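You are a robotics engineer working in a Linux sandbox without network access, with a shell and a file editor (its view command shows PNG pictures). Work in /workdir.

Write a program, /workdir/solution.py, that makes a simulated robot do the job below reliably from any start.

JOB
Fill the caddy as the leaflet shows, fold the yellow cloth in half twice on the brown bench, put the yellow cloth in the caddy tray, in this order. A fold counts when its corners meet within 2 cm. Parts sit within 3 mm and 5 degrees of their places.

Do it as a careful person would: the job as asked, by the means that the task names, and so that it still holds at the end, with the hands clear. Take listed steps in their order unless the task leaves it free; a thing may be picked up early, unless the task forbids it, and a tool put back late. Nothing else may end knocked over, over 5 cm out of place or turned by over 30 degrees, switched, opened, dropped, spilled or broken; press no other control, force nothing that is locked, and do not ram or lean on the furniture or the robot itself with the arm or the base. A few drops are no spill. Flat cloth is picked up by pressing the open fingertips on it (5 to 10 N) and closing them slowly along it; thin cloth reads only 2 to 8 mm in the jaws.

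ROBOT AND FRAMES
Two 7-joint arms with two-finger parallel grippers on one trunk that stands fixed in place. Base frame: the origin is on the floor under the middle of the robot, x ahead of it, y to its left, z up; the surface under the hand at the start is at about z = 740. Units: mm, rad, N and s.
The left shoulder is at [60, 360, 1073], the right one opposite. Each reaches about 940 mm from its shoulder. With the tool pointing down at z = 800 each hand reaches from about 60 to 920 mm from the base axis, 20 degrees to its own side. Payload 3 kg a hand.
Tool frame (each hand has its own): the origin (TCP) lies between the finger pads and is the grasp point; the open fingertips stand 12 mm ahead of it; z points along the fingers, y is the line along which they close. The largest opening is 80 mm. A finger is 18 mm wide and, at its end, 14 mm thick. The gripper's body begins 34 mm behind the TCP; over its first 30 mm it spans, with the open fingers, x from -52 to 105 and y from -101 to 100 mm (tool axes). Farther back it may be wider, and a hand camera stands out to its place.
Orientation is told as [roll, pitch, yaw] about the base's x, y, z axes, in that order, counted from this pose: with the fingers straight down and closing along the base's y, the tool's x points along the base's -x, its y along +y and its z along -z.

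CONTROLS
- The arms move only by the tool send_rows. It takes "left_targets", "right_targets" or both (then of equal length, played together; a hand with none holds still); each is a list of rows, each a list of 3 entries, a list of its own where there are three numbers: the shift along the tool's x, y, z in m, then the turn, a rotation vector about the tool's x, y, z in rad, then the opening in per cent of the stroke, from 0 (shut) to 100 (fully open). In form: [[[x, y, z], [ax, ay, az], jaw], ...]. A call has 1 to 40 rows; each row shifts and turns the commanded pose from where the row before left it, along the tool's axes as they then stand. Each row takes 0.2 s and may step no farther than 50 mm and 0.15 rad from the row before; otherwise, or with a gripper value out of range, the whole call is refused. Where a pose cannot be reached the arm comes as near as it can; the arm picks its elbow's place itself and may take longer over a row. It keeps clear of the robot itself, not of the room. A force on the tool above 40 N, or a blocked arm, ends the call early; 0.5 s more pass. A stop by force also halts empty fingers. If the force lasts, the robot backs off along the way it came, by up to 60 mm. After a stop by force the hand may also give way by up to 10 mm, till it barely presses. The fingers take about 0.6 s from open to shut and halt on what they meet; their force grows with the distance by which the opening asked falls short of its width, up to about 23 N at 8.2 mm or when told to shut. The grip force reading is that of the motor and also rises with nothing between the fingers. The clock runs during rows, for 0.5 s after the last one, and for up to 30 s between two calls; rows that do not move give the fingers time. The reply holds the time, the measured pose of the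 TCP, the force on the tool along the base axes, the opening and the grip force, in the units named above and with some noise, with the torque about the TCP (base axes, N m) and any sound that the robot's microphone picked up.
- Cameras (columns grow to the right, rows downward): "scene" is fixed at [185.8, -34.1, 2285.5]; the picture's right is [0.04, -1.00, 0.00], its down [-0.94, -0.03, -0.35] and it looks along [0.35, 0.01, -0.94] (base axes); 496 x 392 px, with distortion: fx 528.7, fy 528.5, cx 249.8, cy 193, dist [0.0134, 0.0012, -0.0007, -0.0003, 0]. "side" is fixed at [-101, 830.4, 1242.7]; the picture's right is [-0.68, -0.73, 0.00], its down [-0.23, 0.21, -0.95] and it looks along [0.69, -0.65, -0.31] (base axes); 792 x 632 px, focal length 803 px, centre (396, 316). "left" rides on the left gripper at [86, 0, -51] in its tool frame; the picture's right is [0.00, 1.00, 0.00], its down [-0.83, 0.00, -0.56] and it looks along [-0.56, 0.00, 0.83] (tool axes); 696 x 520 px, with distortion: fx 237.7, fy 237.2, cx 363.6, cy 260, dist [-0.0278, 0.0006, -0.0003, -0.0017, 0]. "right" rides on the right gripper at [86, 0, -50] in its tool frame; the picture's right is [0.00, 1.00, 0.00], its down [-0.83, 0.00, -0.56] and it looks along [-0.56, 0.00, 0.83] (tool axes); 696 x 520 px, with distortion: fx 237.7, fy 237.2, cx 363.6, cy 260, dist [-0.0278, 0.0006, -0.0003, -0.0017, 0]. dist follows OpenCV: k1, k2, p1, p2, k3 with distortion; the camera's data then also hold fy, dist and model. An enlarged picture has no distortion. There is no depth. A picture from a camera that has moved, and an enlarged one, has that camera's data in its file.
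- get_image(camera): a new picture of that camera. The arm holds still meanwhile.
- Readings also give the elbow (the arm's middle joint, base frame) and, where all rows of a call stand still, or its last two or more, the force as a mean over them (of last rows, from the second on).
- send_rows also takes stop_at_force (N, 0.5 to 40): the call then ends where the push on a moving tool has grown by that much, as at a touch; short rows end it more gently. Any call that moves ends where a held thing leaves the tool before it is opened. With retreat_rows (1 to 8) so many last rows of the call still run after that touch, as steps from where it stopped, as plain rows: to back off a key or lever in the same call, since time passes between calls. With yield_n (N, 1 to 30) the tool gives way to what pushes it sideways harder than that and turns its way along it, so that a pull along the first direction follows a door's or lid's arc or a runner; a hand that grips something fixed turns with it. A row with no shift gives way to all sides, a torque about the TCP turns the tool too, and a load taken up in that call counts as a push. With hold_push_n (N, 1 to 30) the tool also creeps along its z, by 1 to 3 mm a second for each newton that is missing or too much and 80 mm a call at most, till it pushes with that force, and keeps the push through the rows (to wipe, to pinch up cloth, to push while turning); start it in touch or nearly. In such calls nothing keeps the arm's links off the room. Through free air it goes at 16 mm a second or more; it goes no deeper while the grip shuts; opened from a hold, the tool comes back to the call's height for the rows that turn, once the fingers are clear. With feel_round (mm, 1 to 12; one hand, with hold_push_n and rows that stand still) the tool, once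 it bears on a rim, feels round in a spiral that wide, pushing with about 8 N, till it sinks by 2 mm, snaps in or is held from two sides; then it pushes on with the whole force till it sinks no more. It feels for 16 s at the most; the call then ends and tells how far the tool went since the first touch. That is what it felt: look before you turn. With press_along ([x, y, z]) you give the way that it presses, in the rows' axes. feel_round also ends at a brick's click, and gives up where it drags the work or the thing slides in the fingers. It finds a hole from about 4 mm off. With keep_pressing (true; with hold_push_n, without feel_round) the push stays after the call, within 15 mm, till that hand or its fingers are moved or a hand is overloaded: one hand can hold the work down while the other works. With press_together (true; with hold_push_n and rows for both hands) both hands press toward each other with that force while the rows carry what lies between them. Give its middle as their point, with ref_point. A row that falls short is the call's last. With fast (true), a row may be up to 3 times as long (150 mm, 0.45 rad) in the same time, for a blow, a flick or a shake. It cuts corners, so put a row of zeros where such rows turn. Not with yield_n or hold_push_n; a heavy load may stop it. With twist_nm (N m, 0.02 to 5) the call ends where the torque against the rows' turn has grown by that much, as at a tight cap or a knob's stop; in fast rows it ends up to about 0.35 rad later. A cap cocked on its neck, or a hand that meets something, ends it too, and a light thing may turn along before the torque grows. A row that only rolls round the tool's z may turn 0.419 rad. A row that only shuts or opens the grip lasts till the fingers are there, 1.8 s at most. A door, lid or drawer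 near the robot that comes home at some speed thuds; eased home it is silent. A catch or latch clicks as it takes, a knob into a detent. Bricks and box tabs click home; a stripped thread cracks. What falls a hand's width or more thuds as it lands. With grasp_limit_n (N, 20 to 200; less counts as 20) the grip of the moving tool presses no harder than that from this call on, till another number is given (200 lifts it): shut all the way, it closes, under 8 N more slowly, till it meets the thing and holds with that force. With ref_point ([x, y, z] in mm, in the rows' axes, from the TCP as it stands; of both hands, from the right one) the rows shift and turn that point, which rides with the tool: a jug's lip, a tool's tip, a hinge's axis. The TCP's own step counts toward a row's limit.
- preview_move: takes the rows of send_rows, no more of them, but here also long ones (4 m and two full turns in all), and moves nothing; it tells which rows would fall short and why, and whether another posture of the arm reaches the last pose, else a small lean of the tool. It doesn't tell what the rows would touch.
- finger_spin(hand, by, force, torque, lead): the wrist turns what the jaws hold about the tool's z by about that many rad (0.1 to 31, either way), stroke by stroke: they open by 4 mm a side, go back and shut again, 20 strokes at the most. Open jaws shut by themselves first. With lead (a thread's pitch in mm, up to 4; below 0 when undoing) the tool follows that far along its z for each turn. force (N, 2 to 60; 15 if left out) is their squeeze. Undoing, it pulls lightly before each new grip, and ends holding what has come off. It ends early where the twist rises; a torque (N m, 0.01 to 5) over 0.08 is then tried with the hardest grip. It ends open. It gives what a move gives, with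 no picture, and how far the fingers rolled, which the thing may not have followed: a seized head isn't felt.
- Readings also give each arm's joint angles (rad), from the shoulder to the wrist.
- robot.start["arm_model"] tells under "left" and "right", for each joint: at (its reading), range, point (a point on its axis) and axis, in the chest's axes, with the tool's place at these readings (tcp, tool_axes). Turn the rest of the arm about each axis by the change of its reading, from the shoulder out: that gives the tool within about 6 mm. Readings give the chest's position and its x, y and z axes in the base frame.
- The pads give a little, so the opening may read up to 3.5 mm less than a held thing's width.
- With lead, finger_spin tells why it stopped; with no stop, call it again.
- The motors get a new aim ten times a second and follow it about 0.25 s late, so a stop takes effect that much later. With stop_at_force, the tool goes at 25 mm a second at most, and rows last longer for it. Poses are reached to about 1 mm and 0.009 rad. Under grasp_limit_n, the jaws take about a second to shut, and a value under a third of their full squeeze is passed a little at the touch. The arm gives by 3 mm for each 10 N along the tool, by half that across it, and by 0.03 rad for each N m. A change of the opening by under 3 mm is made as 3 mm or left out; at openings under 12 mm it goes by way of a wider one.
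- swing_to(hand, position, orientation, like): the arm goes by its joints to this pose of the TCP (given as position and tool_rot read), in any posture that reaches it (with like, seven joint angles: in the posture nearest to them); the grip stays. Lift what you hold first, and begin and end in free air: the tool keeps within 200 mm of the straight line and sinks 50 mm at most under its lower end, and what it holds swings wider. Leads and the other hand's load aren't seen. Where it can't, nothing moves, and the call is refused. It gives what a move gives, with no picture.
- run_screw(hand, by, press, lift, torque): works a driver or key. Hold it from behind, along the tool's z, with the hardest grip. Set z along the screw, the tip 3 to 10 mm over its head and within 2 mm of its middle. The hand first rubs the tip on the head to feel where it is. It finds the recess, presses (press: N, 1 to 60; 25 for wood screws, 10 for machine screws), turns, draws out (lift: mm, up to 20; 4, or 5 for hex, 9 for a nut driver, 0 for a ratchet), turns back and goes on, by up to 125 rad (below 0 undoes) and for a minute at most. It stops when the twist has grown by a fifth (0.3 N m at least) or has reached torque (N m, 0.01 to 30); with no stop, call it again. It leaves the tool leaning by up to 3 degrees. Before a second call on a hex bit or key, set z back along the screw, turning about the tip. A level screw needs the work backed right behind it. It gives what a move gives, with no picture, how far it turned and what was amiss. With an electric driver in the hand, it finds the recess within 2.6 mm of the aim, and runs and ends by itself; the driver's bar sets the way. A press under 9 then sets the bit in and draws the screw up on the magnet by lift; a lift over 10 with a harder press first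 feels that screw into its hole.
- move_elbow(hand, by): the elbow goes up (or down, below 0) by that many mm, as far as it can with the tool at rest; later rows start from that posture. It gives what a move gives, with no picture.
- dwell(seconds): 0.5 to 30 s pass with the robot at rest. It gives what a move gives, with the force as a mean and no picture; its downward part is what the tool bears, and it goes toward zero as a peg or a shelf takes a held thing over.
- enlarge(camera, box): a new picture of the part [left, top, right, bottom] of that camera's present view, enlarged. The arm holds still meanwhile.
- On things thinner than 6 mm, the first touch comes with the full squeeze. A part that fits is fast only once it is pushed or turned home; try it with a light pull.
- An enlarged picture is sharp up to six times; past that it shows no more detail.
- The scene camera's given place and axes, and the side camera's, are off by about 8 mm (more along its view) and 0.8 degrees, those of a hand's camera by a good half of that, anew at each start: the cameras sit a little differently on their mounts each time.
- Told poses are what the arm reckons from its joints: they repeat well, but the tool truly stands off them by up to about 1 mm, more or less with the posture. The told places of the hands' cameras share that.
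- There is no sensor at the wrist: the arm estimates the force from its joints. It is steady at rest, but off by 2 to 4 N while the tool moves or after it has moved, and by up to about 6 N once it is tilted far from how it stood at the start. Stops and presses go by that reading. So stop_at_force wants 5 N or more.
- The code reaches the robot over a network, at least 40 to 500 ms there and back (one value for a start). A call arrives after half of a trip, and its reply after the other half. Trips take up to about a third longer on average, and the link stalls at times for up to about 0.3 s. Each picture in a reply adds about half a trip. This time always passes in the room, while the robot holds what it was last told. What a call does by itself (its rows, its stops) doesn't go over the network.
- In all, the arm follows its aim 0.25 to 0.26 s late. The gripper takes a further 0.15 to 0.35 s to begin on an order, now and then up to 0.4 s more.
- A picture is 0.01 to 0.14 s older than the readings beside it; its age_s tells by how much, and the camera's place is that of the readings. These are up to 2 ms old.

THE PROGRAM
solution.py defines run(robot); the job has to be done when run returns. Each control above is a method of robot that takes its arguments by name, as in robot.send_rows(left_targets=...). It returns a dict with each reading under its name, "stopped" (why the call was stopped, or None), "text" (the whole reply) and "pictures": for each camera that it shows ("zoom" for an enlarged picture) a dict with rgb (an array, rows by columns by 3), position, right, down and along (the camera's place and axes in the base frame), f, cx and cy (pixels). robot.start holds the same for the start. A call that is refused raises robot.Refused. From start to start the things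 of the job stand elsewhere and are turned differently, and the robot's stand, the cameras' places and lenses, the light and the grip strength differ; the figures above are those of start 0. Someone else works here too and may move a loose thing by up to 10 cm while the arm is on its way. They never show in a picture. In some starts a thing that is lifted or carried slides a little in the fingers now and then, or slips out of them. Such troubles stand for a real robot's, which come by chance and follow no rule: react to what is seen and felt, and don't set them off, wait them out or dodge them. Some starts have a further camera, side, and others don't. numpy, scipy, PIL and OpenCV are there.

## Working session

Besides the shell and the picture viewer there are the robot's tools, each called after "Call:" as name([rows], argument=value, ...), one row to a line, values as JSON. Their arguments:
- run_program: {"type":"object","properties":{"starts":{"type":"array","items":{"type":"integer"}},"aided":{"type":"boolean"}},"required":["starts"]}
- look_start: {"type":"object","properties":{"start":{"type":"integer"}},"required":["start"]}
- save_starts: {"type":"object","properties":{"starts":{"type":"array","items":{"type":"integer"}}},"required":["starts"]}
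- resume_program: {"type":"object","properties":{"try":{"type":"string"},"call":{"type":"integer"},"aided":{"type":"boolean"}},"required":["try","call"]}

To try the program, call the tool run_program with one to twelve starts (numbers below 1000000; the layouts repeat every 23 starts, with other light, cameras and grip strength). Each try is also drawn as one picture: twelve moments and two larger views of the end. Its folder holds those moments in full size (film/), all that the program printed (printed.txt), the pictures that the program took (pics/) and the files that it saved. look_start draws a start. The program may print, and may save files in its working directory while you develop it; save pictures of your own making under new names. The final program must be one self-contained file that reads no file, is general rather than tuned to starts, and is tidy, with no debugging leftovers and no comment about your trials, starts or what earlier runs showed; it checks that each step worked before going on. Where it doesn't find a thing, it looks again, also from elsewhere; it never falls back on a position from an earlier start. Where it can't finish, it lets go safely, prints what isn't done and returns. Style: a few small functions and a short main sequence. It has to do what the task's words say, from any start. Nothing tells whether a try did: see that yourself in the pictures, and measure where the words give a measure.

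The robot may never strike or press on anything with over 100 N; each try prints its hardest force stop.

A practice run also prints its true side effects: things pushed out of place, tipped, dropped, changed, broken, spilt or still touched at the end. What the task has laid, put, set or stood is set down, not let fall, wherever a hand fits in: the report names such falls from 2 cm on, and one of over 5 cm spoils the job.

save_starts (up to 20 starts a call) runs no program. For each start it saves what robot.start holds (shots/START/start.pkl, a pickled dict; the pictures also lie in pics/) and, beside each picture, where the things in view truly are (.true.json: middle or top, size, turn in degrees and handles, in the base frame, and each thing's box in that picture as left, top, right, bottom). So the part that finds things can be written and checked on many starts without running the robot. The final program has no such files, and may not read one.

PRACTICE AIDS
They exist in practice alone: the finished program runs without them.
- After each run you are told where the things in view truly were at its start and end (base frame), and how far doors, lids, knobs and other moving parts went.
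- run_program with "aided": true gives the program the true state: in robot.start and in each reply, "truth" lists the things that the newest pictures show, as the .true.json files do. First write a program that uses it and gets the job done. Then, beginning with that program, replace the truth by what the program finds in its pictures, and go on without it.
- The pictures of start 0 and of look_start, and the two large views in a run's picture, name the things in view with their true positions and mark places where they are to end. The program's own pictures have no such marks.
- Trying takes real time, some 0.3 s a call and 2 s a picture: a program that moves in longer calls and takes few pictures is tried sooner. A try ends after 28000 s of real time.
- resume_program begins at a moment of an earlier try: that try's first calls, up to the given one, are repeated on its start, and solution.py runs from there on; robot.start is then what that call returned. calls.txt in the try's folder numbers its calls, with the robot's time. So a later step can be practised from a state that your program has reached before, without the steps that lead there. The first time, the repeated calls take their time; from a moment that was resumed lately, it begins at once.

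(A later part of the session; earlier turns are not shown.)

```bash
cd /workdir; cat dev/items.py
```

```text
# ---------------------------------------------------------------- the parts and the caddy

# Mean and spread of each colour, as View.tint gives it.
COLOURS = {
    "amber": ((0.26, -0.35, -0.80), (0.13, 0.19, 0.33)), "cream": ((-0.09, 0.04, 0.15), (0.05, 0.06, 0.28)),
    "black": ((-0.13, 0.16, -0.90), (0.08, 0.09, 0.50)), "bristle": ((-0.07, -0.03, 0.20), (0.04, 0.06, 0.25)),
    "metal": ((-0.16, 0.16, 0.05), (0.06, 0.08, 0.32)), "red": ((0.75, -0.05, -0.65), (0.25, 0.12, 0.35)),
    "orange": ((0.33, -0.52, -0.30), (0.14, 0.24, 0.38)), "green": ((-0.38, 0.03, -0.45), (0.13, 0.09, 0.45)),
    "blue": ((-0.47, 0.60, -0.35), (0.17, 0.20, 0.45)), "white": ((-0.16, 0.15, 0.38), (0.06, 0.07, 0.22)),
}
BLOCK = BENCH + 27.5
SEAT = BENCH + 8


def likeness(view, colour):
    """A map of how much each pixel looks like the colour."""
    if colour not in view.maps:
        mean, spread = COLOURS[colour]
        view.maps[colour] = (np.exp(-(((view.tint - mean) / spread) ** 2).sum(2) / 3) * view.open).astype(np.float32)
    return view.maps[colour]


def round_the_axis(z, r, ways):
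    """Points (or directions) with the given heights and radii, each in all the level ways."""
    return (z[:, None, None] * UP + r[:, None, None] * ways).reshape(-1, 3)


def across_rings(points, eye):
    """The outward way across the pictures of circles round the z axis."""
    way = unit(np.cross(np.cross(UP, points), points - eye))
    return way * np.sign((way[:, :2] * points[:, :2]).sum(1))[:, None]


class Part:
    """A solid of revolution. outline lists (height, radius, colour of the piece that ends there) from the foot up."""

    brighter = False

    def __init__(self, name, hole, hold, outline):
        self.name, self.hole, self.bore, self.hold = name, vec(*hole[:2], 0), hole[2], hold
        self.corners = vec((0, 0), *[o[:2] for o in outline])
        colours = np.array([o[2] for o in outline])
        steps = np.diff(self.corners, axis=0)
        self.faces = unit(steps[:, ::-1] * [-1, 1])
        self.banded = colours[1:] != colours[:-1]
        counts = np.ceil(norm(steps) / 8).astype(int) * (norm(steps) > 2)
        piece = np.repeat(np.arange(len(steps)), counts)
        share = np.concatenate([(np.arange(n) + 0.5) / max(n, 1) for n in counts])
        self.z, self.r = (self.corners[piece] + share[:, None] * steps[piece]).T
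        self.nz, self.nr = self.faces[piece].T
        self.points, self.normals = round_the_axis(self.z, self.r, circle(14)), round_the_axis(self.nz, self.nr, circle(14))
        self.areas = np.repeat(self.r * norm(steps)[piece] / counts[piece], 14)
        self.colours = np.repeat(colours[piece], 14)
        self.height, self.radius = self.corners.max(0)
        self.colour = max(set(colours) - {"cream", "metal"}, key=lambda c: self.areas[self.colours == c].sum())

    def width(self, height):
        """How thick the part is for fingers at this height."""
        return 2 * np.interp(height + np.arange(-10, 11), *self.corners.T).max()

    def grips(self):
        """The heights at which the part is thick and even enough for the fingers."""
        return [h for h in np.arange(self.hold % 8 + 16, self.height - 4, 8) if np.interp(h, *self.corners.T) > max(7, self.width(h) / 2 - 1)]

    def hold_at(self, tilt):
        """The height to grip at, so that the top stays clear of the gripper's body."""
        return max(self.hold, (self.corners[:, 0] - (31 - self.corners[:, 1] * abs(np.sin(tilt))) / np.cos(tilt)).max())

    def scores(self, view, foot, shifts, axes=LEVEL):
        """How well the picture's colours agree with the part at each shift from foot."""
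        points, normals = foot + self.points @ axes.T, self.normals @ axes.T
        facing = (normals * unit(view.eye - points)).sum(1)
        weight = self.areas * facing * (facing > 0.3) * (points[:, 2] > BLOCK * (foot[2] == SEAT))
        total, shares = np.zeros(len(shifts)), 1e-9
        for colour in set(self.colours[weight > 0]):
            alike, mine = likeness(view, colour), self.colours == colour
            inside, rim = mine & (weight > 0), mine & (np.abs(facing) < 0.25) & (self.areas > 12)
            share = np.sqrt(weight[inside].sum())
            total += sample(alike, view.pixels(shifts[:, None] + points[inside])) @ weight[inside] / share
            if rim.any():
                total -= share * sample(alike, view.pixels(shifts[:, None] + points[rim] + 4 * normals[rim])).mean(1)
            shares += share
        return total / shares

    def contour(self, eye):
        """Points on the flanks, rims and colour borders that show from eye, and the ways across them (own axes)."""
        cos = (self.r - self.nz * (eye[2] - self.z) / (self.nr + 1e-9)) / (norm(eye[:2]) + 1e-9)
        on = np.abs(cos) < 0.9
        angle = np.arctan2(eye[1], eye[0]) + np.arccos(cos[on])[:, None] * [-1, 1]
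        ways = np.stack([np.cos(angle), np.sin(angle), 0 * angle], -1)
        rims = round_the_axis(*self.corners[1:-1].T, circle(32))
        below, above = ((round_the_axis(*f.T, circle(32)) * unit(eye - rims)).sum(1) for f in (self.faces[:-1], self.faces[1:]))
        bend = self.faces[1:, 0] * self.faces[:-1, 1] - self.faces[1:, 1] * self.faces[:-1, 0]
        rims = rims[(below * above < 0) & np.repeat(bend > 0.4, 32) | (np.minimum(below, above) > 0.3) & np.repeat(self.banded, 32)]
        return (np.vstack([round_the_axis(self.z[on], self.r[on], ways), rims]),
                np.vstack([round_the_axis(self.nz[on], self.nr[on], ways), across_rings(rims, eye)]))

    def balls(self, foot, axes):
        """Balls (x, y, z, radius) that fill the part."""
        return np.column_stack([foot + self.z[:, None] * axes[:, 2], self.r])

    def box(self, foot, axes=LEVEL, margin=8):
        return foot + np.vstack([(self.radius + margin) * circle(8) + z * UP for z in (-margin, self.height + margin)]) @ axes.T


class Hole:
    """The rim of a part's hole; it is looked for and measured like a part."""

    brighter, hold = True, 0.0

    def __init__(self, radius):
        self.radius = radius

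    def scores(self, view, centre, shifts, axes=LEVEL):
        inner, outer = (view.pixels(centre + shifts[:, None] + (self.radius + d) * circle(20)) for d in (-2.2, 2.2))
        step = (sample(view.tint[..., 2], outer) - sample(view.tint[..., 2], inner)) * view.shows(outer) * view.shows(inner)
        return np.clip(step / 0.3, -1, 1).mean(1) - 0.3

    def contour(self, eye):
        return self.radius * circle(48), across_rings(self.radius * circle(48), eye)


# In the leaflet's order: the hole's place from the caddy's middle with its radius, the lowest height to grip at, the outline.
PARTS = [
    Part("oil bottle", (-77.5, 40, 20.5), 94, [
        (0.3, 19.3, "amber"), (23.5, 20.3, "amber"), (59.9, 20.1, "cream"), (65.2, 19.4, "amber"), (83.5, 10, "amber"),
        (83.6, 11.7, "black"), (99.2, 11.4, "black"), (100, 0, "black")]),
    Part("wax brush", (-75.5, -40, 10.5), 93, [
        (0.4, 9.5, "red"), (30.9, 9.5, "red"), (58.5, 7.6, "red"), (74.3, 9.9, "red"), (74.4, 10.3, "metal"), (91.7, 10.1, "metal"),
        (107.9, 11.4, "bristle"), (117.6, 8.8, "bristle"), (121.3, 0, "bristle")]),
    Part("touch-up pen", (-75.5, -103, 8.45), 88, [
        (0.8, 7.75, "orange"), (29.4, 8.35, "orange"), (69.7, 8.1, "cream"), (78.8, 8.4, "orange"), (110.7, 8.2, "orange"),
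        (111.6, 0, "orange")]),
    Part("wax tin", (-135.5, 85, 27.45), 28, [
        (0, 25.95, "metal"), (3.6, 26.9, "metal"), (31.4, 27.05, "green"), (42.1, 27.2, "metal"), (43, 23.7, "metal"), (43, 0, "green")]),
    Part("filler stick", (-138.5, -5, 14.5), 55, [
        (0.7, 13.4, "blue"), (21.5, 14.2, "blue"), (45.8, 14.15, "cream"), (77.1, 13.9, "blue"), (77.3, 0, "blue")]),
    Part("graphite puffer", (-138.5, -85, 12.5), 56, [
        (0.4, 11.5, "black"), (23.15, 12.3, "black"), (54.6, 12.2, "metal"), (61.75, 11.2, "black"), (67.4, 7.1, "black"),
        (75.8, 6.85, "white"), (78.5, 3.4, "white"), (95.6, 2, "white"), (96, 0, "white")]),
]
HOLE = {part: Hole(part.bore) for part in PARTS}
SEEN = 0.25


def fit(residuals, start):
    return least_squares(residuals, start, loss="soft_l1", f_scale=0.2).x


def search(thing, view, place, span, step=2.0, axes=LEVEL):
    """The best place for a part or a hole within span of place, and its score."""
    shifts = square(span, step)
    scores = thing.scores(view, place, shifts, axes)
    return place + shifts[scores.argmax()], scores.max()


def sight(thing, view, place, reach, axes=LEVEL):
    """The thing's own edge points that the view shows, and the planes in which it shows them."""
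    points, across = thing.contour((view.eye - place) @ axes)
    found, planes = view.edges(place + points @ axes.T, across @ axes.T, reach, thing.brighter)
    return points[found], planes


def sharpness(part, view, foot, axes, shifts):
    """How much of the part's contour lies on edges of the picture, at each shift from foot."""
    points, across = (a @ axes.T for a in part.contour((view.eye - foot) @ axes))
    one, another = (view.pixels(foot + shifts[:, None] + points + d * across) for d in (-0.7, 0.7))
    step = norm(np.sqrt(sample(view.soft, one)) - np.sqrt(sample(view.soft, another)))
    return (np.minimum(step / 1.5, 1) * view.shows(one) * view.shows(another)).mean(1)


def fit_pose(thing, views, place, axes=LEVEL, spread=vec(2.5, 2.5, 0, 0, 0)):
    """Fits a thing's place and axes to its edges. spread: how far they may shift (mm) and turn (rad) along its axes."""
    def pose(x):
        turned = axes @ turn(at(x[3:] * spread[3:], 0))
        return place + axes @ (x[:3] * spread[:3]) + thing.hold * (axes - turned)[:, 2], turned

    def residuals(x):
        moved, turned = pose(x)
        return np.concatenate([view.miss(moved + points @ turned.T, planes) for view, points, planes in seen] + [0.25 * x])

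    x = np.zeros(5)
    for reach in (2.6, 1.8, 1.2, 0.7):
        seen = [(view, *sight(thing, view, pose(x)[0], reach, pose(x)[1])) for view in views]
        x = fit(residuals, x)
    return pose(x)


def fit_caddy(views, free, middle, axes):
    """Fits the caddy's middle and axes to the rims of its free holes."""
    def residuals(x):
        turned = turn(x[3] / 100 * UP) @ axes
        misses = [view.miss(middle + x[:3] + turned @ p.hole + points, planes) for view, p, points, planes in rims]
        return np.concatenate(misses + [x * [0.05, 0.05, 0.5, 0.5]])

    x = np.zeros(4)
    for reach in (2.5, 1.2, 0.6):
        rims = [(view, p, *sight(HOLE[p], view, middle + x[:3] + turn(x[3] / 100 * UP) @ axes @ p.hole, reach)) for view in views for p in free]
        x = fit(residuals, x)
    return middle + x[:3], turn(x[3] / 100 * UP) @ axes


def scan_standing(part, views):
    """Searches the whole bench for a standing part, view by view; returns its foot and the score."""
    best = None, -1.0
    for view in views:
        for tile in grid(np.arange(580, 1000, 100), np.arange(-800, 900, 100)) + BENCH * UP:
            if norm((tile - view.eye)[:2]) < 560 and view.shows(view.pixels(tile + square(50, 50))).any():
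                best = max(best, search(part, view, tile, 50, 5 if part.radius < 15 else 8.3), key=lambda b: b[1])
    return best


def leaning(heading, lean):
    """The axes of a part whose top leans toward the heading; at a right angle it lies."""
    return turn(heading * UP) @ turn([0, lean, 0])


def stands(foot, axes):
    return axes[2, 2] > 0.9999 and foot[2] < SEAT + 1


def say_in(view, points):
    """How much a view counts at these points: the nearer, the more."""
    return view.shows(view.pixels(points)) * np.minimum(280 / norm(points - view.eye), 1) ** 2.5


def best_views(views, points):
    """(weight, view) for the views that show the points best; the weights add up to nearly one."""
    says = sorted(((say_in(view, points).mean(), view) for view in views), key=first, reverse=True)[:3]
    return [(say / (sum(map(first, says)) + 0.1), view) for say, view in says]


def likely_places(part, views):
    """Places on or over the bench at which the views agree on the part's main colour."""
    xs, ys = np.arange(500, 1020, 6.0), np.arange(-1030, 850, 6.0)
    points = grid(xs, ys).reshape(len(xs), -1, 3) + (BENCH + vec(12, 26, 40, 54))[:, None, None, None] * UP
    says = [say_in(view, points) for view in views]
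    alike = sum(say * sample(likeness(view, part.colour), view.pixels(points)) for say, view in zip(says, views)) / (sum(says) + 0.1)
    alike = gaussian_filter(alike, (0, 1, 1)) - 1.3 * gaussian_filter(alike, (0, 7, 7))
    peaks = (alike == maximum_filter(alike, (7, 9, 9))) & (alike > 0.03)
    return points[peaks][np.argsort(-alike[peaks])[:6]]


def pose_near(part, views, place, headings, lean, resting):
    """The foot and axes at which the part takes in place and best fits the colours, resting on the bench or not."""
    def best_of(middles, heading, lean):
        axes, rest = leaning(heading, lean), BENCH + part.height / 2 * abs(np.cos(lean)) + part.radius * abs(np.sin(lean))
        middles[:, 2] = rest if resting else np.maximum(middles[:, 2], rest - 4)
        middles = np.unique(middles, axis=0)
        foot, shifts = middles.mean(0) - part.height / 2 * axes[:, 2], middles - middles.mean(0)
        scores = sum(weight * part.scores(view, foot, shifts, axes) for weight, view in weighted)
        return scores.max(), middles[scores.argmax()], heading, lean

    weighted = best_views(views, place + square(30, 30))
    cube, along = vec(*product((0, -1, 1), repeat=3)), np.linspace(-0.4, 0.4, 9)[:, None, None] * part.height
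    tried = [best_of((place + along * leaning(heading, lean)[:, 2] + 6 * cube[::2]).reshape(-1, 3), heading, lean) for heading in headings]
    for size in (8, 6, 4, 3, 2, 1):
        _, middle, heading, lean = max(tried, key=first)
        turns = np.unique(cube[:, :2] * [lean != 0, not resting], axis=0) * size / 45
        tried = [best_of(middle + size * cube, heading + a, lean + b) for a, b in turns]
    return middle - part.height / 2 * leaning(heading, lean)[:, 2], leaning(heading, lean)


def play_of(foot, axes):
    """How far a fit may shift and turn a part in this pose."""
    return vec(2.5, 2.5, 0.8, 0, 0) if stands(foot, axes) else vec(2.5, 2.5, 2.5, 0.03, 0.03)


def judge(part, views, foot, axes):
    """Fits a supposed pose to the edges. Returns (score, foot, axes); the score counts both colours and edges."""
    weighted, still = best_views(views, part.box(foot, axes, 0)), np.zeros((1, 3))
    fitted, axes = fit_pose(part, [view for weight, view in weighted if weight > 0.1], foot, axes, play_of(foot, axes))
    foot = at(fitted, foot[2]) if stands(foot, axes) else fitted
    colours, edges = sum(weight * np.r_[part.scores(view, foot, still, axes), sharpness(part, view, foot, axes, still)] for weight, view in weighted)
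    return colours * edges, foot, axes


def scan_for(part, views, seat):
    """Searches for a part that may stand or lie on the bench, sit in its hole, or lean on something. Returns (score, foot, axes)."""
    places, halves = likely_places(part, views), np.radians(np.arange(0, 360, 22.5)).reshape(2, -1)
    resting = [pose_near(part, views, place, *ways, True) for place in places for ways in [([0], 0)] + [(half, np.pi / 2) for half in halves]]
    aloft = [pose_near(part, views, place, half, lean, False) for place in places[:3] for half in halves for lean in (0.4, 1.2)]
    found = [(trust, judge(part, views, *pose)) for trust, poses in ((1.2, [(seat, LEVEL)]), (1, resting), (0.75, aloft)) for pose in poses]
    return max(found, key=lambda f: f[0] * f[1][0])[1]


def scan_for_caddy(views, free):
    """Searches for the pattern of the free and the filled holes; returns the caddy's middle, its axes and the score."""
    xs, ys = np.arange(400, 1100, 2.0), np.arange(-1000, 500, 2.0)
    best = None, None, -1.0
    for view in views:
        px = view.pixels(grid(xs, ys).reshape(len(xs), -1, 3) + BLOCK * UP)
        light, shown = sample(view.tint[..., 2], px), view.shows(px)
        rims = {p: sample(likeness(view, p.colour), px) if p not in free else 0 for p in PARTS}
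        for part in free:
            for c in circle(16)[:, :2]:
                inner, outer = (np.rint(-c * (part.bore + d) / 2).astype(int) for d in (-3.5, 3.5))
                step = (np.roll(light, outer, (0, 1)) - np.roll(light, inner, (0, 1))) * np.roll(shown, outer, (0, 1))
                rims[part] = rims[part] + np.clip(step / 0.3, -1, 1) * np.roll(shown, inner, (0, 1)) / 16
        for yaw in np.radians(np.arange(-40, 41, 2)):
            axes = turn(yaw * UP)
            total = sum(np.roll(rims[p], np.rint(-axes @ p.hole / 2).astype(int)[:2], (0, 1)) for p in PARTS) / len(PARTS)
            i, j = np.unravel_index(total.argmax(), total.shape)
            best = max(best, (vec(xs[i], ys[j], BLOCK), axes, total[i, j] - 0.3 - 0.02 * abs(yaw)), key=lambda b: b[2])
    return best


def calibrate(views, places):
    """Solves for both hand cameras' mounts and for the places of the things that their views show."""
    sightings = []
    for view in views:
        for thing, place in places.items():
            if norm(place - view.eye) < 480:
                found, score = search(thing, view, place, 22)
                if score > SEEN:
                    sightings.append((view, thing, *sight(thing, view, fit_pose(thing, [view], found)[0], 0.7)))
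    things, spread = list(places), vec(4, 4, 4, 0.007, 0.007, 0.007)

    def unpack(x):
        return ({h: x[6 * k:6 * k + 6] * spread for k, h in enumerate(HANDS)},
                {t: places[t] + at(x[12 + 2 * k:], 0) for k, t in enumerate(things)})

    def residuals(x):
        mounts, where = unpack(x)
        for view in views:
            view.remount(mounts[view.hand])
        misses = [view.miss(where[thing] + points, planes) for view, thing, points, planes in sightings]
        return np.concatenate(misses + [x[:12], x[12:] / 20])

    mounts, where = unpack(fit(residuals, np.zeros(12 + 2 * len(things))))
    for view in views:
        view.remount(mounts[view.hand])
    return mounts, where
```

```bash
cd /workdir; cat dev/fill.py
```

```text
# ---------------------------------------------------------------- what is where

class Scene:
    """The last seen places: the parts' feet and axes, the caddy, the bench's front edge, and points on the cloth and the leaflet."""

    def __init__(self):
        self.poses, self.seated = {}, []
        self.caddy, self.caddy_axes, self.front = None, LEVEL, None
        self.heap = self.leaflet = np.zeros((0, 3))
        self.doubtful = self.caddy_lost = False

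    @property
    def loose(self):
        return [part for part in PARTS if part not in self.seated]

    @property
    def cloth(self):
        return np.median(self.heap, axis=0) if len(self.heap) else self.caddy + [0, 400, 0]

    def lane(self, x, span=290):
        """Where the middle of two hands this far apart is x beyond the bench's front edge, to the left of the caddy."""
        return vec(self.front + x, max(0, self.caddy[1] + 245 + span / 2), BENCH)

    def hole(self, part):
        return self.caddy + self.caddy_axes @ part.hole

    def seat(self, part):
        return at(self.hole(part), SEAT)

    def caddy_balls(self):
        """Balls (x, y, z, radius) on the caddy's floor, its block and its tray's rim."""
        top = grid(np.linspace(-170, 170, 29), np.linspace(-125, 125, 22))
        block, inner = top[:, 0] < -55, (np.abs(top[:, :2] - (60, 0)) < (100, 115)).all(1)
        points = np.vstack([top + (SEAT - BLOCK) * UP, top[block], top[~block & ~inner] + 17 * UP])
        return as_balls(self.caddy + points @ self.caddy_axes.T, 0)

    def part_balls(self, without=None):
        poses = {**self.poses, **{part: (self.seat(part), LEVEL) for part in self.seated}}
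        return [part.balls(*pose) for part, pose in poses.items() if part is not without]

    def obstacles(self, without=None):
        """Balls that fill the parts and the clutter."""
        return np.vstack(self.part_balls(without) + [as_balls(self.heap, -6), as_balls(self.leaflet, -6)])

    def fixtures(self):
        """Balls that fill all but the cloth."""
        return np.vstack(self.part_balls() + [self.caddy_balls(), as_balls(self.leaflet, 0)])


def as_balls(points, radius):
    return np.column_stack([points, np.full(len(points), radius)])


def yellow(view):
    red, blue = view.tint[..., 0], view.tint[..., 1]
    return ((blue + 0.5 * red < -0.14) & (-0.22 < red) & (red < 0.03 - 0.12 * blue)).astype(np.float32)


def find_clutter(views):
    """Points on the heaped cloth and on the leaning leaflet."""
    ground = grid(np.arange(530, 1100, 12), np.arange(-900, 900, 12)) + BENCH * UP
    heap, leaflet = [np.zeros((0, 3))], [np.zeros((0, 3))]
    for view in views:
        cloth = cv2.erode(yellow(view), np.ones((3, 3)))
        near = ground[norm((ground - view.eye)[:, :2]) < 420]
        heap += [near[sample(cloth, view.pixels(near + 25 * UP)) > 0.5] + h * UP for h in (20, 50)]
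        white = cv2.erode((likeness(view, "white") > 0.3).astype(np.float32), np.ones((5, 5)))
        sheet = ground[(sample(white, view.pixels(ground)) > 0.5) & (ground[:, 0] > 880) & (np.abs(ground[:, 1] - view.eye[1]) < 350)]
        if len(sheet) > 20:
            leaflet.append(sheet + 1.5 * (sheet[:, :1] - np.percentile(sheet[:, 0], 3)) * UP)
    return np.unique(np.vstack(heap), axis=0), np.unique(np.vstack(leaflet), axis=0)


def other(hand):
    return HANDS[hand == "left"]


def parked(hand):
    return vec(470, 540 * SIDE[hand], 1060), aim(), 80


def viewpoint(hand, target, yaw, height, back=0.0):
    """A reachable pose from which the hand's camera has the target in the open part of its picture."""
    return *within_reach(hand, at(target, height) - back * ahead(yaw), aim(yaw)), 80


def go(bot, hand, *path, **options):
    """Moves one hand along a path while the other one stays out of the way."""
    paths = {hand: path}
    if norm(bot.pos(other(hand)) - parked(other(hand))[0]) > 20:
        paths[other(hand)] = [parked(other(hand))]
    stopped = bot.both(paths, **options)
    if stopped or norm(bot.pos(hand) - path[-1][0]) > 8:
        log("SHORT", bot.pos(hand), path[-1][0], re.findall(r"\(row.*", bot.state["text"]))
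        raise Trouble(f"the {hand} hand did not get there: {stopped}")


def rise(bot, hand, z=BENCH + 190):
    if bot.pos(hand)[2] < z - 5:
        bot.move(hand, (at(bot.pos(hand), z), None, None))


def look_from(bot, hand, pose):
    go(bot, hand, pose, pose)
    return bot.look(hand)


def look_with_both(bot, poses):
    bot.both({h: [poses[h], poses[h]] for h in HANDS})
    return [bot.look(h) for h in HANDS]


def overviews(bot):
    """Pairs of views that together cover the bench."""
    for x, left, right, z in ((670, 380, -400, 1100), (600, 130, -200, 1130), (680, 560, -560, 1020), (720, 230, -170, 1000)):
        yield look_with_both(bot, {"left": (vec(x, left, z), aim(), 80), "right": (vec(x, right, z), aim(), 80)})


def survey(bot, scene):
    """Finds the standing parts, the caddy and the clutter, from more places if need be; returns the views."""
    views, found, caddy = [], {p: (None, -1.0) for p in PARTS}, (None, None, -1.0)
    for new in overviews(bot):
        views += new
        found = {p: max(found[p], scan_standing(p, new), key=lambda f: f[1]) for p in PARTS}
        caddy = max(caddy, scan_for_caddy(new, PARTS), key=lambda c: c[2])
        if len(views) > 2 and caddy[2] > SEEN and all(score > SEEN + 0.1 for _, score in found.values()):
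            break
    log("survey", len(views), {p.name: (f[0].round(), round(f[1], 2)) for p, f in found.items()}, caddy[0], caddy[2])
    if caddy[2] < SEEN:
        raise Trouble("the caddy was not found")
    scene.caddy, scene.caddy_axes = caddy[:2]
    scene.poses = {p: (foot, LEVEL) for p, (foot, score) in found.items() if score > SEEN}
    scene.heap, scene.leaflet = find_clutter(views)
    return views


def calibrate_cameras(bot, scene, views):
    """Views the parts and the holes from several sides, corrects the hand cameras' told places, and fits the caddy to its holes."""
    feet = {p: foot for p, (foot, _) in scene.poses.items()}
    targets = {"left": np.median(list(feet.values()), axis=0), "right": np.mean([scene.hole(p) for p in PARTS], 0)}
    for turned, height, back in ((1.0, 0, 30), (0.0, -30, 0), (-1.1, 0, 30)):
        views = views + look_with_both(bot, {
            h: viewpoint(h, targets[h], turned * SIDE[h], height + (975 if h == "left" else 930), back - 40 * (h == "right")) for h in HANDS})
    bot.mount, where = calibrate(views, {**feet, **{HOLE[p]: scene.hole(p) for p in PARTS}})
    scene.poses = {p: (where[p], LEVEL) for p in feet}
    seen, model = vec(*[where[HOLE[p]] for p in PARTS]), vec(*[p.hole for p in PARTS])
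    a, b = model - model.mean(0), seen - seen.mean(0)
    scene.caddy_axes = turn(np.arctan2(np.cross(a, b)[:, 2].sum(), (a * b).sum()) * UP)
    scene.caddy = seen.mean(0) - scene.caddy_axes @ model.mean(0)
    log("mount", bot.mount, scene.caddy, scene.caddy_axes[1, 0], {p.name: f[0].round(1) for p, f in scene.poses.items()})


def front_in(view):
    """The x at which the view shows the bench's brown giving way to the floor's grey, and how sharply."""
    xs = view.eye[0] + np.arange(-190, 0, 0.5)
    pixels = view.pixels(grid(xs, view.eye[1] + np.arange(-200, 60, 4)).reshape(len(xs), -1, 3) + BENCH * UP)
    warmth = np.clip(sample(view.tint[..., 0] - view.tint[..., 1], pixels), -0.4, 0)
    rise = np.median(gaussian_filter1d(warmth, 3, axis=0, order=1) * view.shows(pixels), 1)
    return xs[rise.argmax()], rise.max()


def find_front(bot, scene):
    """Measures the bench's front edge, to the left of the caddy."""
    for x, y in ((-120, 330), (-150, 420), (-80, 380)):
        scene.front, contrast = front_in(look_from(bot, "left", viewpoint("left", scene.caddy + [x, y, 0], -np.pi / 2, 980)))
        log("front", scene.front, contrast)
        if contrast > 0.008:
            return
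    raise Trouble("the bench's front edge was not found")


def look_for(bot, scene, part, views):
    """Finds a part wherever it has got to; unless it plainly stands, it is also looked at from close by."""
    inspected = []
    for _ in range(4):
        score, foot, axes = scan_for(part, views, scene.seat(part))
        middle = foot + part.height / 2 * axes[:, 2]
        log("SCAN", part.name, round(score, 2), middle.round(1), np.degrees([np.arctan2(axes[1, 2], axes[0, 2]), np.arccos(axes[2, 2])]).round(), tr(bot, part))
        if score > 0.3 and stands(foot, axes) or any(norm(middle - place) < 60 for place in inspected):
            break
        hand = HANDS[int(middle[1] < 0)]
        views += [look_from(bot, hand, viewpoint(hand, middle + [0, 60 * k, 0], bearing(hand, middle) - 0.5 * k, BENCH + 200)) for k in (-1, 1)]
        inspected.append(middle)
    if score > 0.13 and foot[2] == SEAT:
        scene.seated.append(part)
    elif score > 0.13:
        scene.poses[part] = foot, axes


def take_stock(bot, scene):
    """Looks over the whole bench anew, and searches for what is no longer where it was."""
    views = sum(overviews(bot), [])
    if scene.caddy_lost:
        middle, axes, score = scan_for_caddy(views, scene.loose)
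        if score < 0.15:
            raise Trouble("the caddy was not found")
        scene.caddy, scene.caddy_axes = middle, axes
    scene.heap, scene.leaflet = find_clutter(views)
    for part in scene.loose:
        score, foot, axes = judge(part, views, *scene.poses.pop(part)) if part in scene.poses else (0, None, None)
        log("stock", part.name, round(score, 2))
        if score > 0.25 and stands(foot, axes):
            scene.poses[part] = foot, axes
        else:
            look_for(bot, scene, part, views)
    scene.doubtful = scene.caddy_lost = False


# ---------------------------------------------------------------- choosing grips

# Boxes round the gripper's body, its camera and the wrist, in tool axes with y mirrored, and the corners that may meet the bench.
HULL = vec(((-52, 0, -110), (40, 103, -34)), ((40, 0, -110), (105, 26, -38)), ((100, 0, -115), (130, 26, -66)), ((-56, 0, -270), (56, 56, -100)))
KEEL = vec((-52, 0, -34), (105, 0, -38), (130, 0, -66))
TILTS = np.radians([0, 8, 15, 22, 28, 33, 37, 41, -12, -24, -34, -42])

# A hand grips a part at a height along it with the tool's axes here, and brings its foot to goal with the axes there.
Plan = namedtuple("Plan", "merit hand height here goal there")


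def clearance(position, axes, boxes, balls):
    q = (balls[:, :3] - position) @ axes
    q[:, 1] = np.abs(q[:, 1])
    return (norm(np.maximum(np.maximum(boxes[:, :1] - q, q - boxes[:, 1:]), 0)) - balls[:, 3]).min(initial=100)


def surroundings(scene, part, foot):
    """The balls near foot that the fingers have to keep clear of, and those for the rest of the hand."""
    things, caddy = (b[norm(b[:, :2] - foot[:2]) < 300] for b in (scene.obstacles(part), scene.caddy_balls()))
    return things if foot[2] == SEAT else np.vstack([things, caddy]), np.vstack([things, caddy])


def merit_of(hand, near, position, axes, opening):
    """About the mm of room that the hand has at this pose, less what it costs the arm."""
    reach, y = spare_reach(hand, position, axes), opening / 2
    if reach < 0 or abs(yaw_of(hand, axes) + 0.9 * SIDE[hand]) > 3.0:
        return -100.0
    fingers = vec(((-10, 0, -14), (10, y + 15, 12)), ((-12, 0, -34), (12, y + 40, -10)))
    keel = position + KEEL @ axes.T
    room = min(clearance(position, axes, fingers, near[0]), clearance(position, axes, HULL, near[1]),
               (keel[keel[:, 0] > 480, 2] - BENCH + 4).min(initial=30), 30)
    return min(room, 9 + 0.25 * room) - 0.3 * max(0, 20 - reach) - 20 * (room < 1)


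def best_axes(hand, near, position, tilt, opening):
    """(merit, axes) for the best yaw of a hand with this tilt."""
    choices = [(off, aim(bearing(hand, position) - SIDE[hand] * off, tilt)) for off in np.radians(np.arange(-90, 191, 10))]
    return max(((merit_of(hand, near, position, axes, opening) - 2.5 * abs(off) - 8 * abs(tilt * np.sin(off)), axes)
                for off, axes in choices), key=first)


def opening_for(part, height):
    return min(80, part.width(height) + 24)


def plan_carry(hand, scene, part, goal):
    """The best plan for a hand to carry a standing part upright to the goal."""
    foot = scene.poses[part][0]
    near_foot, near_goal = surroundings(scene, part, foot), surroundings(scene, part, goal)
    best = Plan(-100.0, hand, 0, None, goal, None)
    for tilt in TILTS:
        height = part.hold_at(tilt)
        end = at(goal, max(goal[2] + height, (BLOCK + 16) * (goal[2] == SEAT)))
        merit, there = best_axes(hand, near_goal, end, tilt, part.width(height) + 12)
        if merit > best.merit:
            merit_here, here = best_axes(hand, near_foot, foot + height * UP, tilt, opening_for(part, height))
            merit = min(merit, merit_here) + 0.1 * max(merit, merit_here) - 7 * abs(tilt - 0.15) - 0.8 * (height - part.hold)
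            best = max(best, Plan(merit, hand, height, here, goal, there), key=first)
    return best


def free_spots(scene, part):
    """Free places on the bench that both hands reach, the best first."""
    spots = grid(scene.front + np.arange(55, 240, 20), np.arange(-240, 260, 20)) + BENCH * UP
    things = np.vstack([scene.obstacles(part), scene.caddy_balls()])
    room = norm(spots[:, None, :2] - things[:, :2]).min(1) - part.radius
    far = np.maximum(*[norm((spots - shoulder(h))[:, :2]) for h in HANDS])
    merit = np.minimum(room, 90) - 0.6 * np.maximum(far - 740, 0) - 0.02 * far - 1000 * (room < 25) - 0.7 * edge_risk(scene, spots)
    return spots[np.argsort(-merit)[:13:4]]


def edge_risk(scene, points):
    """How far the points lie within the strip from which a dropped part might roll off the bench."""
    return np.maximum(scene.front + 130 - points[:, 0], 0)


def plan_relay(scene, part):
    return max((plan_carry(h, scene, part, spot) for spot in free_spots(scene, part) for h in HANDS), key=first)


def plan_standing(scene, part):
    """The next carry for a standing part: into its hole, or to where the other hand can take it on."""
    direct = max((plan_carry(h, scene, part, scene.seat(part)) for h in HANDS), key=first)
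    if direct.merit > 5:
        return direct
    relay = plan_relay(scene, part)
    if direct.merit > 0 and direct.merit > relay.merit - 3 or direct.merit > -15 and norm(relay.goal - scene.poses[part][0]) < 90:
        return direct
    return relay


def grip_point(part, foot, axes, height):
    """The point on the part's axis at this height, or as near above it as the fingertips allow."""
    point, balls = foot + height * axes[:, 2], part.balls(foot, axes)
    return at(point, max(point[2], (balls[:, 2] - balls[:, 3]).min() + 16))


def can_stand(held):
    """Whether a hand that holds a part like this can stand it on the bench."""
    return held[1][2, 2] < -0.53 and ((KEEL - held[0]) @ held[1][:, 2]).min() > 1


def lifts(scene, part):
    """(merit, hand, height, position, axes, how it is then held) for grips on a fallen part; those that can stand it up count most."""
< truncated lines 316-317 >
...oot), yaw_of("left", own)
    for hand, yaw, tilt in product(HANDS, np.arange(0, 6, np.pi / (1 + 2 * (own[2, 2] > 0.98))), np.radians([-42, -34, -20, 0, 14, 26])):
        axes, found = aim(heading + yaw, tilt), []
        for height in part.grips():
            position = grip_point(part, foot, own, height)
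            held = in_tool(position, axes, foot, own)
            if clearance(position, axes, HULL, as_balls(foot + part.points @ own.T, 0)) > 2:
                merit = merit_of(hand, near, position, axes, opening_for(part, height) - 6) + 20 * can_stand(held)
                found.append((merit - 3 * abs(tilt) - 0.04 * abs(height - part.height / 2) + CHANCE.uniform(0, 2), hand, height, position, axes, held))
        yield max(found, key=first, default=(-100.0,))


def settings(scene, part, hand, height, held):
    """(merit, foot, tool's pose) for setting a held part on a free spot: upright if the grip allows, else lying ready for a grip that does."""
    for spot in free_spots(scene, part):
        near = surroundings(scene, part, spot)
        for heading in np.radians(np.arange(0, 360, 30)):
            own = leaning(heading, 0 if can_stand(held) else np.pi / 2)
            foot = spot if can_stand(held) else spot + part.radius * UP - part.height / 2 * own[:, 2]
            position, axes, _ = tool_pose(held, foot, own @ held[1].T)
            merit = merit_of(hand, near, position, axes, part.width(height) + 12)
            if not can_stand(held):
                merit = min(merit, merit_of(hand, near, grip_point(part, foot, own, part.hold), aim(heading, -0.73), 60))
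                merit -= 2 * abs(yaw_of(hand, own) + 2.3 * SIDE[hand])
            yield merit - 2 * abs(yaw_of(hand, axes) + 1.4 * SIDE[hand]) + CHANCE.uniform(0, 2), foot, (position, axes, None)


def plan_fallen(bot, scene, part):
    """A plan that the arm can follow to stand a fallen part up, or at least to lay it where that can be done."""
    def reaches(hand, *poses):
        way = [(position + lift * UP, axes, None) for position, axes, _ in poses for lift in (130, 0, 130)]
        return bot.reaches({hand: way[:-1], other(hand): [parked(other(hand))]})

    for merit, *lift in sorted(lifts(scene, part), key=first, reverse=True):
        if merit < -8:
            break
        hand, height, position, axes, held = lift
        log("lift", round(merit, 1), hand, height, np.degrees([yaw_of(hand, axes), np.arcsin(axes[2, 0] * -1)]).round(), can_stand(held))
        if reaches(hand, (position, axes, None)):
            for room, foot, pose in sorted(settings(scene, part, hand, height, held), key=first, reverse=True)[:16:2]:
                if room > -8 and reaches(hand, (position, axes, None), pose):
                    return Plan(merit, hand, height, axes, foot, pose[1])


def next_carry(bot, scene, part):
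    """The part to be carried next and the plan for it: this one, or else the neighbour that hems it in."""
    foot = scene.poses[part][0]
    for mover in sorted(scene.poses, key=lambda p: norm(scene.poses[p][0] - foot))[:3]:
        if stands(*scene.poses[mover]):
            plan = plan_standing(scene, mover) if mover is part else plan_relay(scene, mover)
        else:
            plan = plan_fallen(bot, scene, mover)
        if plan and plan.merit > -15:
            return mover, plan
    raise Trouble(f"the {part.name} cannot be reached")


# ---------------------------------------------------------------- filling the caddy

HOVER = 42.0
DEV_PART = []


def refresh(scene, view):
    """Follows the standing parts that this view shows in a new place."""
    for part, (foot, axes) in list(scene.poses.items()):
        if stands(foot, axes) and view.shows(view.pixels(part.box(foot, margin=0))).mean() > 0.6 and search(part, view, foot, 9, 3)[1] < SEEN:
            found, score = search(part, view, foot, 120, 5)
            if score > SEEN + 0.1:
                log("MOVED", part.name, foot, found, score)
                scene.poses[part] = search(part, view, found, 6)[0], axes


def spot(scene, part, view):
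    """Measures a part from above, if it is still about where it was."""
    foot, axes = planned = scene.poses[part]
    refresh(scene, view)
    found, score = search(part, view, foot, 14, axes=axes)
    log("spot", part.name, found, round(score, 2))
    if scene.poses[part] is not planned or score < (SEEN if stands(foot, axes) else SEEN / 2):
        raise Trouble(f"the {part.name} has been moved")
    return fit_pose(part, [view], found, axes, play_of(foot, axes) / 4)


def pick(bot, scene, part, plan):
    """Grips a part, measuring it on the way down. Returns its foot and axes in the tool's frame."""
    hand, axes, high = plan.hand, plan.here, BENCH + 170 + 60 * max(plan.here[2, 0], 0)
    hover = at(grip_point(part, *scene.poses[part], plan.height), high), axes, opening_for(part, plan.height)
    go(bot, hand, (at(bot.pos(hand), max(bot.pos(hand)[2], high)), None, None), hover, hover)
    views = [bot.look(hand)]
    pose = spot(scene, part, views[0])
    for near in (False, True):
        point = grip_point(part, *pose, plan.height)
        point[2] = point[2] if near else max(point[2] + 36, part.box(*pose, 0)[:, 2].max() + 18)
        go(bot, hand, (at(point, bot.pos(hand)[2]), axes, None), *[(point, axes, None)] * 2, **{"stop_at_force": 8} if near else {})
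        views.append(bot.look(hand, part.box(*pose)))
        pose = fit_pose(part, views, *pose, play_of(*pose))
        seen = sharpness(part, views[-1], *pose, np.zeros((1, 3)))[0]
        log("located", pose[0], round(seen, 2), tr(bot, part))
        if seen < (0.55 if stands(*pose) else 0.35):
            raise Trouble(f"the {part.name} has been moved")
    go(bot, hand, (grip_point(part, *pose, plan.height), axes, None))
    bot.grip(hand, 0)
    log("gripped", bot.gap(hand), bot.pos(hand) - pose[0], bot.force(hand), tr(bot, part))
    if abs(bot.gap(hand) - part.width(plan.height) + 1) > 4:
        raise Trouble(f"the {part.name} was missed")
    del scene.poses[part]
    return in_tool(bot.pos(hand), bot.rot(hand), *pose)


def in_tool(position, axes, foot, own):
    """A part's foot and axes in the tool's frame; its y is taken along the line on which the fingers close."""
    along = axes.T @ own[:, 2]
    across = unit(np.cross([0, np.copysign(1, (axes.T @ own)[1, 1]), 0], along))
    return axes.T @ (foot - position), np.column_stack([across, np.cross(along, across), along])


def in_base(bot, hand, held):
    return bot.pos(hand) + bot.rot(hand) @ held[0], bot.rot(hand) @ held[1]


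def tool_pose(held, foot, axes):
    """The tool's pose, with about the given axes, that has the held part at foot and exactly upright or level."""
    along = axes @ held[1][:, 2]
    axes = turn(np.cross(along, UP if along[2] > 0.7 else unit(at(along, 0)))) @ axes
    return foot - axes @ held[0], axes, None


def headroom(balls, part, held, position, axes):
    """The height at which the hand and the part pass well over everything here, even if the part slides down in the fingers."""
    balls, spine = balls[norm(balls[:, :2] - position[:2]) < 280], part.balls(position + axes @ held[0], axes @ held[1])[::3, :3]
    near = norm(balls[:, None, :2] - spine[:, :2]) < part.radius + balls[:, 3:] + 20
    z = position[2] + HOVER + 4 + (np.where(near, balls[:, 2:3] + balls[:, 3:], BENCH).max(0, initial=BENCH) - spine[:, 2]).max()
    while clearance(at(position, z), axes, HULL, balls) < 25:
        z += 10
    return z


def carry_over(bot, scene, part, hand, held, goal, axes):
    """Carries the held part to a little above the goal, by the way on which a fall would do the least harm."""
    end, balls = tool_pose(held, goal + HOVER * UP, axes), np.vstack([scene.obstacles(), scene.caddy_balls()])
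    shares = np.linspace(0, 1, int(norm(end[0] - bot.pos(hand)) / 25) + 6)
    line, turning = np.linspace(bot.pos(hand), end[0], len(shares)), blend(hand, bot.rot(hand), end[1], shares)
    routes = []
    for lane, pull in [(0, 0)] + [(scene.front + x, 1) for x in (70, 100, 130, 160, 200)]:
        way = line + np.outer(np.interp(shares, (0, 0.2, 0.85, 1), (0, pull, pull, 0)) * (lane - line[:, 0]), (1, 0, 0))
        way[:, 2] = maximum_filter1d([headroom(balls, part, held, *pose) for pose in zip(way, turning)], 3)
        risk = way[:, 2] - way[:, 2].min() + 1.2 * edge_risk(scene, way) + [1000 * (spare_reach(hand, *pose) < 0) for pose in zip(way, turning)]
        routes.append((norm(np.diff(way, axis=0)) @ (risk[1:] + 40), way))
    way = min(routes, key=first)[1]
    log("carry", way[::4].round().astype(int).tolist())
    go(bot, hand, *[(position, axes, None) for position, axes in zip(way, turning)], end, end, step=30)


def look_at_held(bot, hand, part, held, also):
    """Measures how the part now sits in the fingers, in an enlarged view that includes the points also."""
    foot, axes = in_base(bot, hand, held)
    view = bot.look(hand, np.vstack([part.box(foot, axes), also]))
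    slides = (grid([0], [-1, 0, 1]) @ axes.T - np.arange(-12, 40, 0.6)[:, None, None] * axes[:, 2]).reshape(-1, 3)
    found = []
    for pitch in np.radians(np.arange(-12, 12.1, 0.75)):
        turned = axes @ turn([0, pitch, 0])
        place = bot.pos(hand) + turned @ axes.T @ (foot - bot.pos(hand))
        scores = sharpness(part, view, place, turned, slides) - 0.5 * abs(pitch)
        found.append((scores.max(), place + slides[scores.argmax()], turned))
    new = fit_pose(part, [view], *max(found, key=first)[1:], vec(0.3, 1, 2, 0.006, 0.006))
    log("slide", round(max(found, key=first)[0], 2), axes.T @ (new[0] - foot), np.degrees(axes.T @ new[1][:, 2])[:2], new[0], tr(bot, part))
    return in_tool(bot.pos(hand), bot.rot(hand), *new), view


def find_hole(scene, part, whole, close):
    """Measures the part's hole and updates the caddy's place, from two views above the hole; None if the caddy is gone."""
    shifts = square(12, 1.5)
    scores = sum(np.maximum(HOLE[p].scores(whole, scene.hole(p), shifts), 0) for p in scene.loose)
    if scores.max() > 0.1 * len(scene.loose) + 0.05:
        middle, scene.caddy_axes = fit_caddy([whole, close], scene.loose, scene.caddy + shifts[scores.argmax()], scene.caddy_axes)
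        scene.caddy = at(middle, BLOCK)
        return fit_pose(HOLE[part], [close], middle + scene.caddy_axes @ part.hole)[0]


def lower(bot, hand, held, level, depth, axes, floor):
    """Lowers the held part's foot to the point level, and gently on by depth till it touches; the fingertips stay above floor.

    Returns how far below level it got."""
    for above in (16, 9, 4):
        bot.move(hand, tool_pose(held, level + above * UP, axes), step=14)
        log("near", (turn(-yaw_of(hand, axes) * UP) @ (in_base(bot, hand, held)[0] - level - above * UP)), [tr(bot, p) for p in DEV_PART])
    position, axes, _ = tool_pose(held, level - (depth + 2) * UP, axes)
    bot.move(hand, (at(position, max(position[2], floor - 12 * axes[2, 2] + 9 * abs(axes[2, 0]))), axes, None), step=1.6, stop_at_force=5)
    return level[2] - in_base(bot, hand, held)[0][2]


def insert(bot, scene, part, hand, held, axes):
    """Lowers the held part into its hole; if it meets the rim, lifts it, looks and tries a little to one side."""
    carry_over(bot, scene, part, hand, held, scene.hole(part), axes)
    for nudge in ((0, 0), (0, 0), (-1.2, 0), (1.2, 0), (0, 1), (0, -1)):
        held, close = look_at_held(bot, hand, part, held, scene.hole(part) + (part.bore + 8) * circle(8))
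        hole = find_hole(scene, part, bot.look(hand), close)
        if hole is None:
            scene.doubtful = scene.caddy_lost = True
            break
        depth = lower(bot, hand, held, hole + turn(yaw_of(hand, axes) * UP) @ at(nudge, 0), BLOCK - SEAT, axes, hole[2] + 2)
        log("INSERT", part.name, nudge, round(depth, 1), hole, bot.force(hand), tr(bot, part))
        if depth > 8:
            return True
        go(bot, hand, *[tool_pose(held, hole + HOVER * UP, axes)] * 2, step=25)
    return False


def set_down(bot, scene, part, hand, held, foot, axes):
    """Stands or lays the held part on the bench."""
    carry_over(bot, scene, part, hand, held, foot, axes)
    held, _ = look_at_held(bot, hand, part, held, bot.pos(hand))
    depth = lower(bot, hand, held, foot + 5 * UP, 10, axes, BENCH)
    scene.poses[part] = (foot, LEVEL) if foot[2] == BENCH else in_base(bot, hand, held)
    log("stand", round(depth, 1), tr(bot, part))


def carry(bot, scene, part, plan):
    """Takes a part to the plan's goal: its hole, or a place on the bench. A part that will not go in is stood on the bench again."""
    _, hand, height, _, goal, axes = plan
    DEV_PART[:] = [part]
    log("PLAN", part.name, np.round(plan[0], 1), hand, round(height), [np.degrees([yaw_of(hand, a), -np.arcsin(a[2, 0])]).round() for a in (plan.here, axes)], goal)
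    held = pick(bot, scene, part, plan)
    if goal[2] == SEAT and not insert(bot, scene, part, hand, held, axes):
        goal = free_spots(scene, part)[0]
        axes = best_axes(hand, surroundings(scene, part, goal), goal + height * UP, -np.arcsin(axes[2, 0]), opening_for(part, height))[1]
    if goal[2] != SEAT:
        set_down(bot, scene, part, hand, held, goal, axes)
    bot.grip(hand, part.width(height) + 12)
    rise(bot, hand)
    log("left", tr(bot, part))
    if goal[2] == SEAT:
        score = search(part, bot.look(hand), scene.seat(part), 3, 1)[1]
        log("seated", round(score, 2))
        if score < SEEN:
            raise Trouble(f"the {part.name} is not seen in its hole")
        scene.seated.append(part)


def let_go(bot):
    """Sets down whatever the hands still hold, opens them and lifts them clear."""
    for hand in HANDS:
        if bot.jaw[hand] == 0 and bot.gap(hand) > 8:
            bot.move(hand, (at(bot.pos(hand), BENCH + 16), None, None), step=4, stop_at_force=5)
        bot.grip(hand, min(80, bot.gap(hand) + 20))
        rise(bot, hand)


def put_in(bot, scene, part):
    """Gets a part into its hole; after any trouble, everything is looked at anew."""
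    searches = 0
    for _ in range(14):
        try:
            if scene.doubtful or part not in scene.poses:
                take_stock(bot, scene)
                searches = 0 if part in scene.poses else searches + 1
            if part in scene.poses:
                carry(bot, scene, *next_carry(bot, scene, part))
        except Trouble as trouble:
            log("TROUBLE", trouble, bot.gap("left"), bot.gap("right"), tr(bot, part))
            let_go(bot)
            log("TROUBLE", tr(bot, part))
            scene.doubtful = True
        if part in scene.seated:
            return
        if searches > 1:
            raise Trouble(f"the {part.name} was not found")
    raise Trouble(f"the {part.name} could not be put in its place")


def fill_caddy(bot, scene):
    for part in PARTS:
        put_in(bot, scene, part)
```

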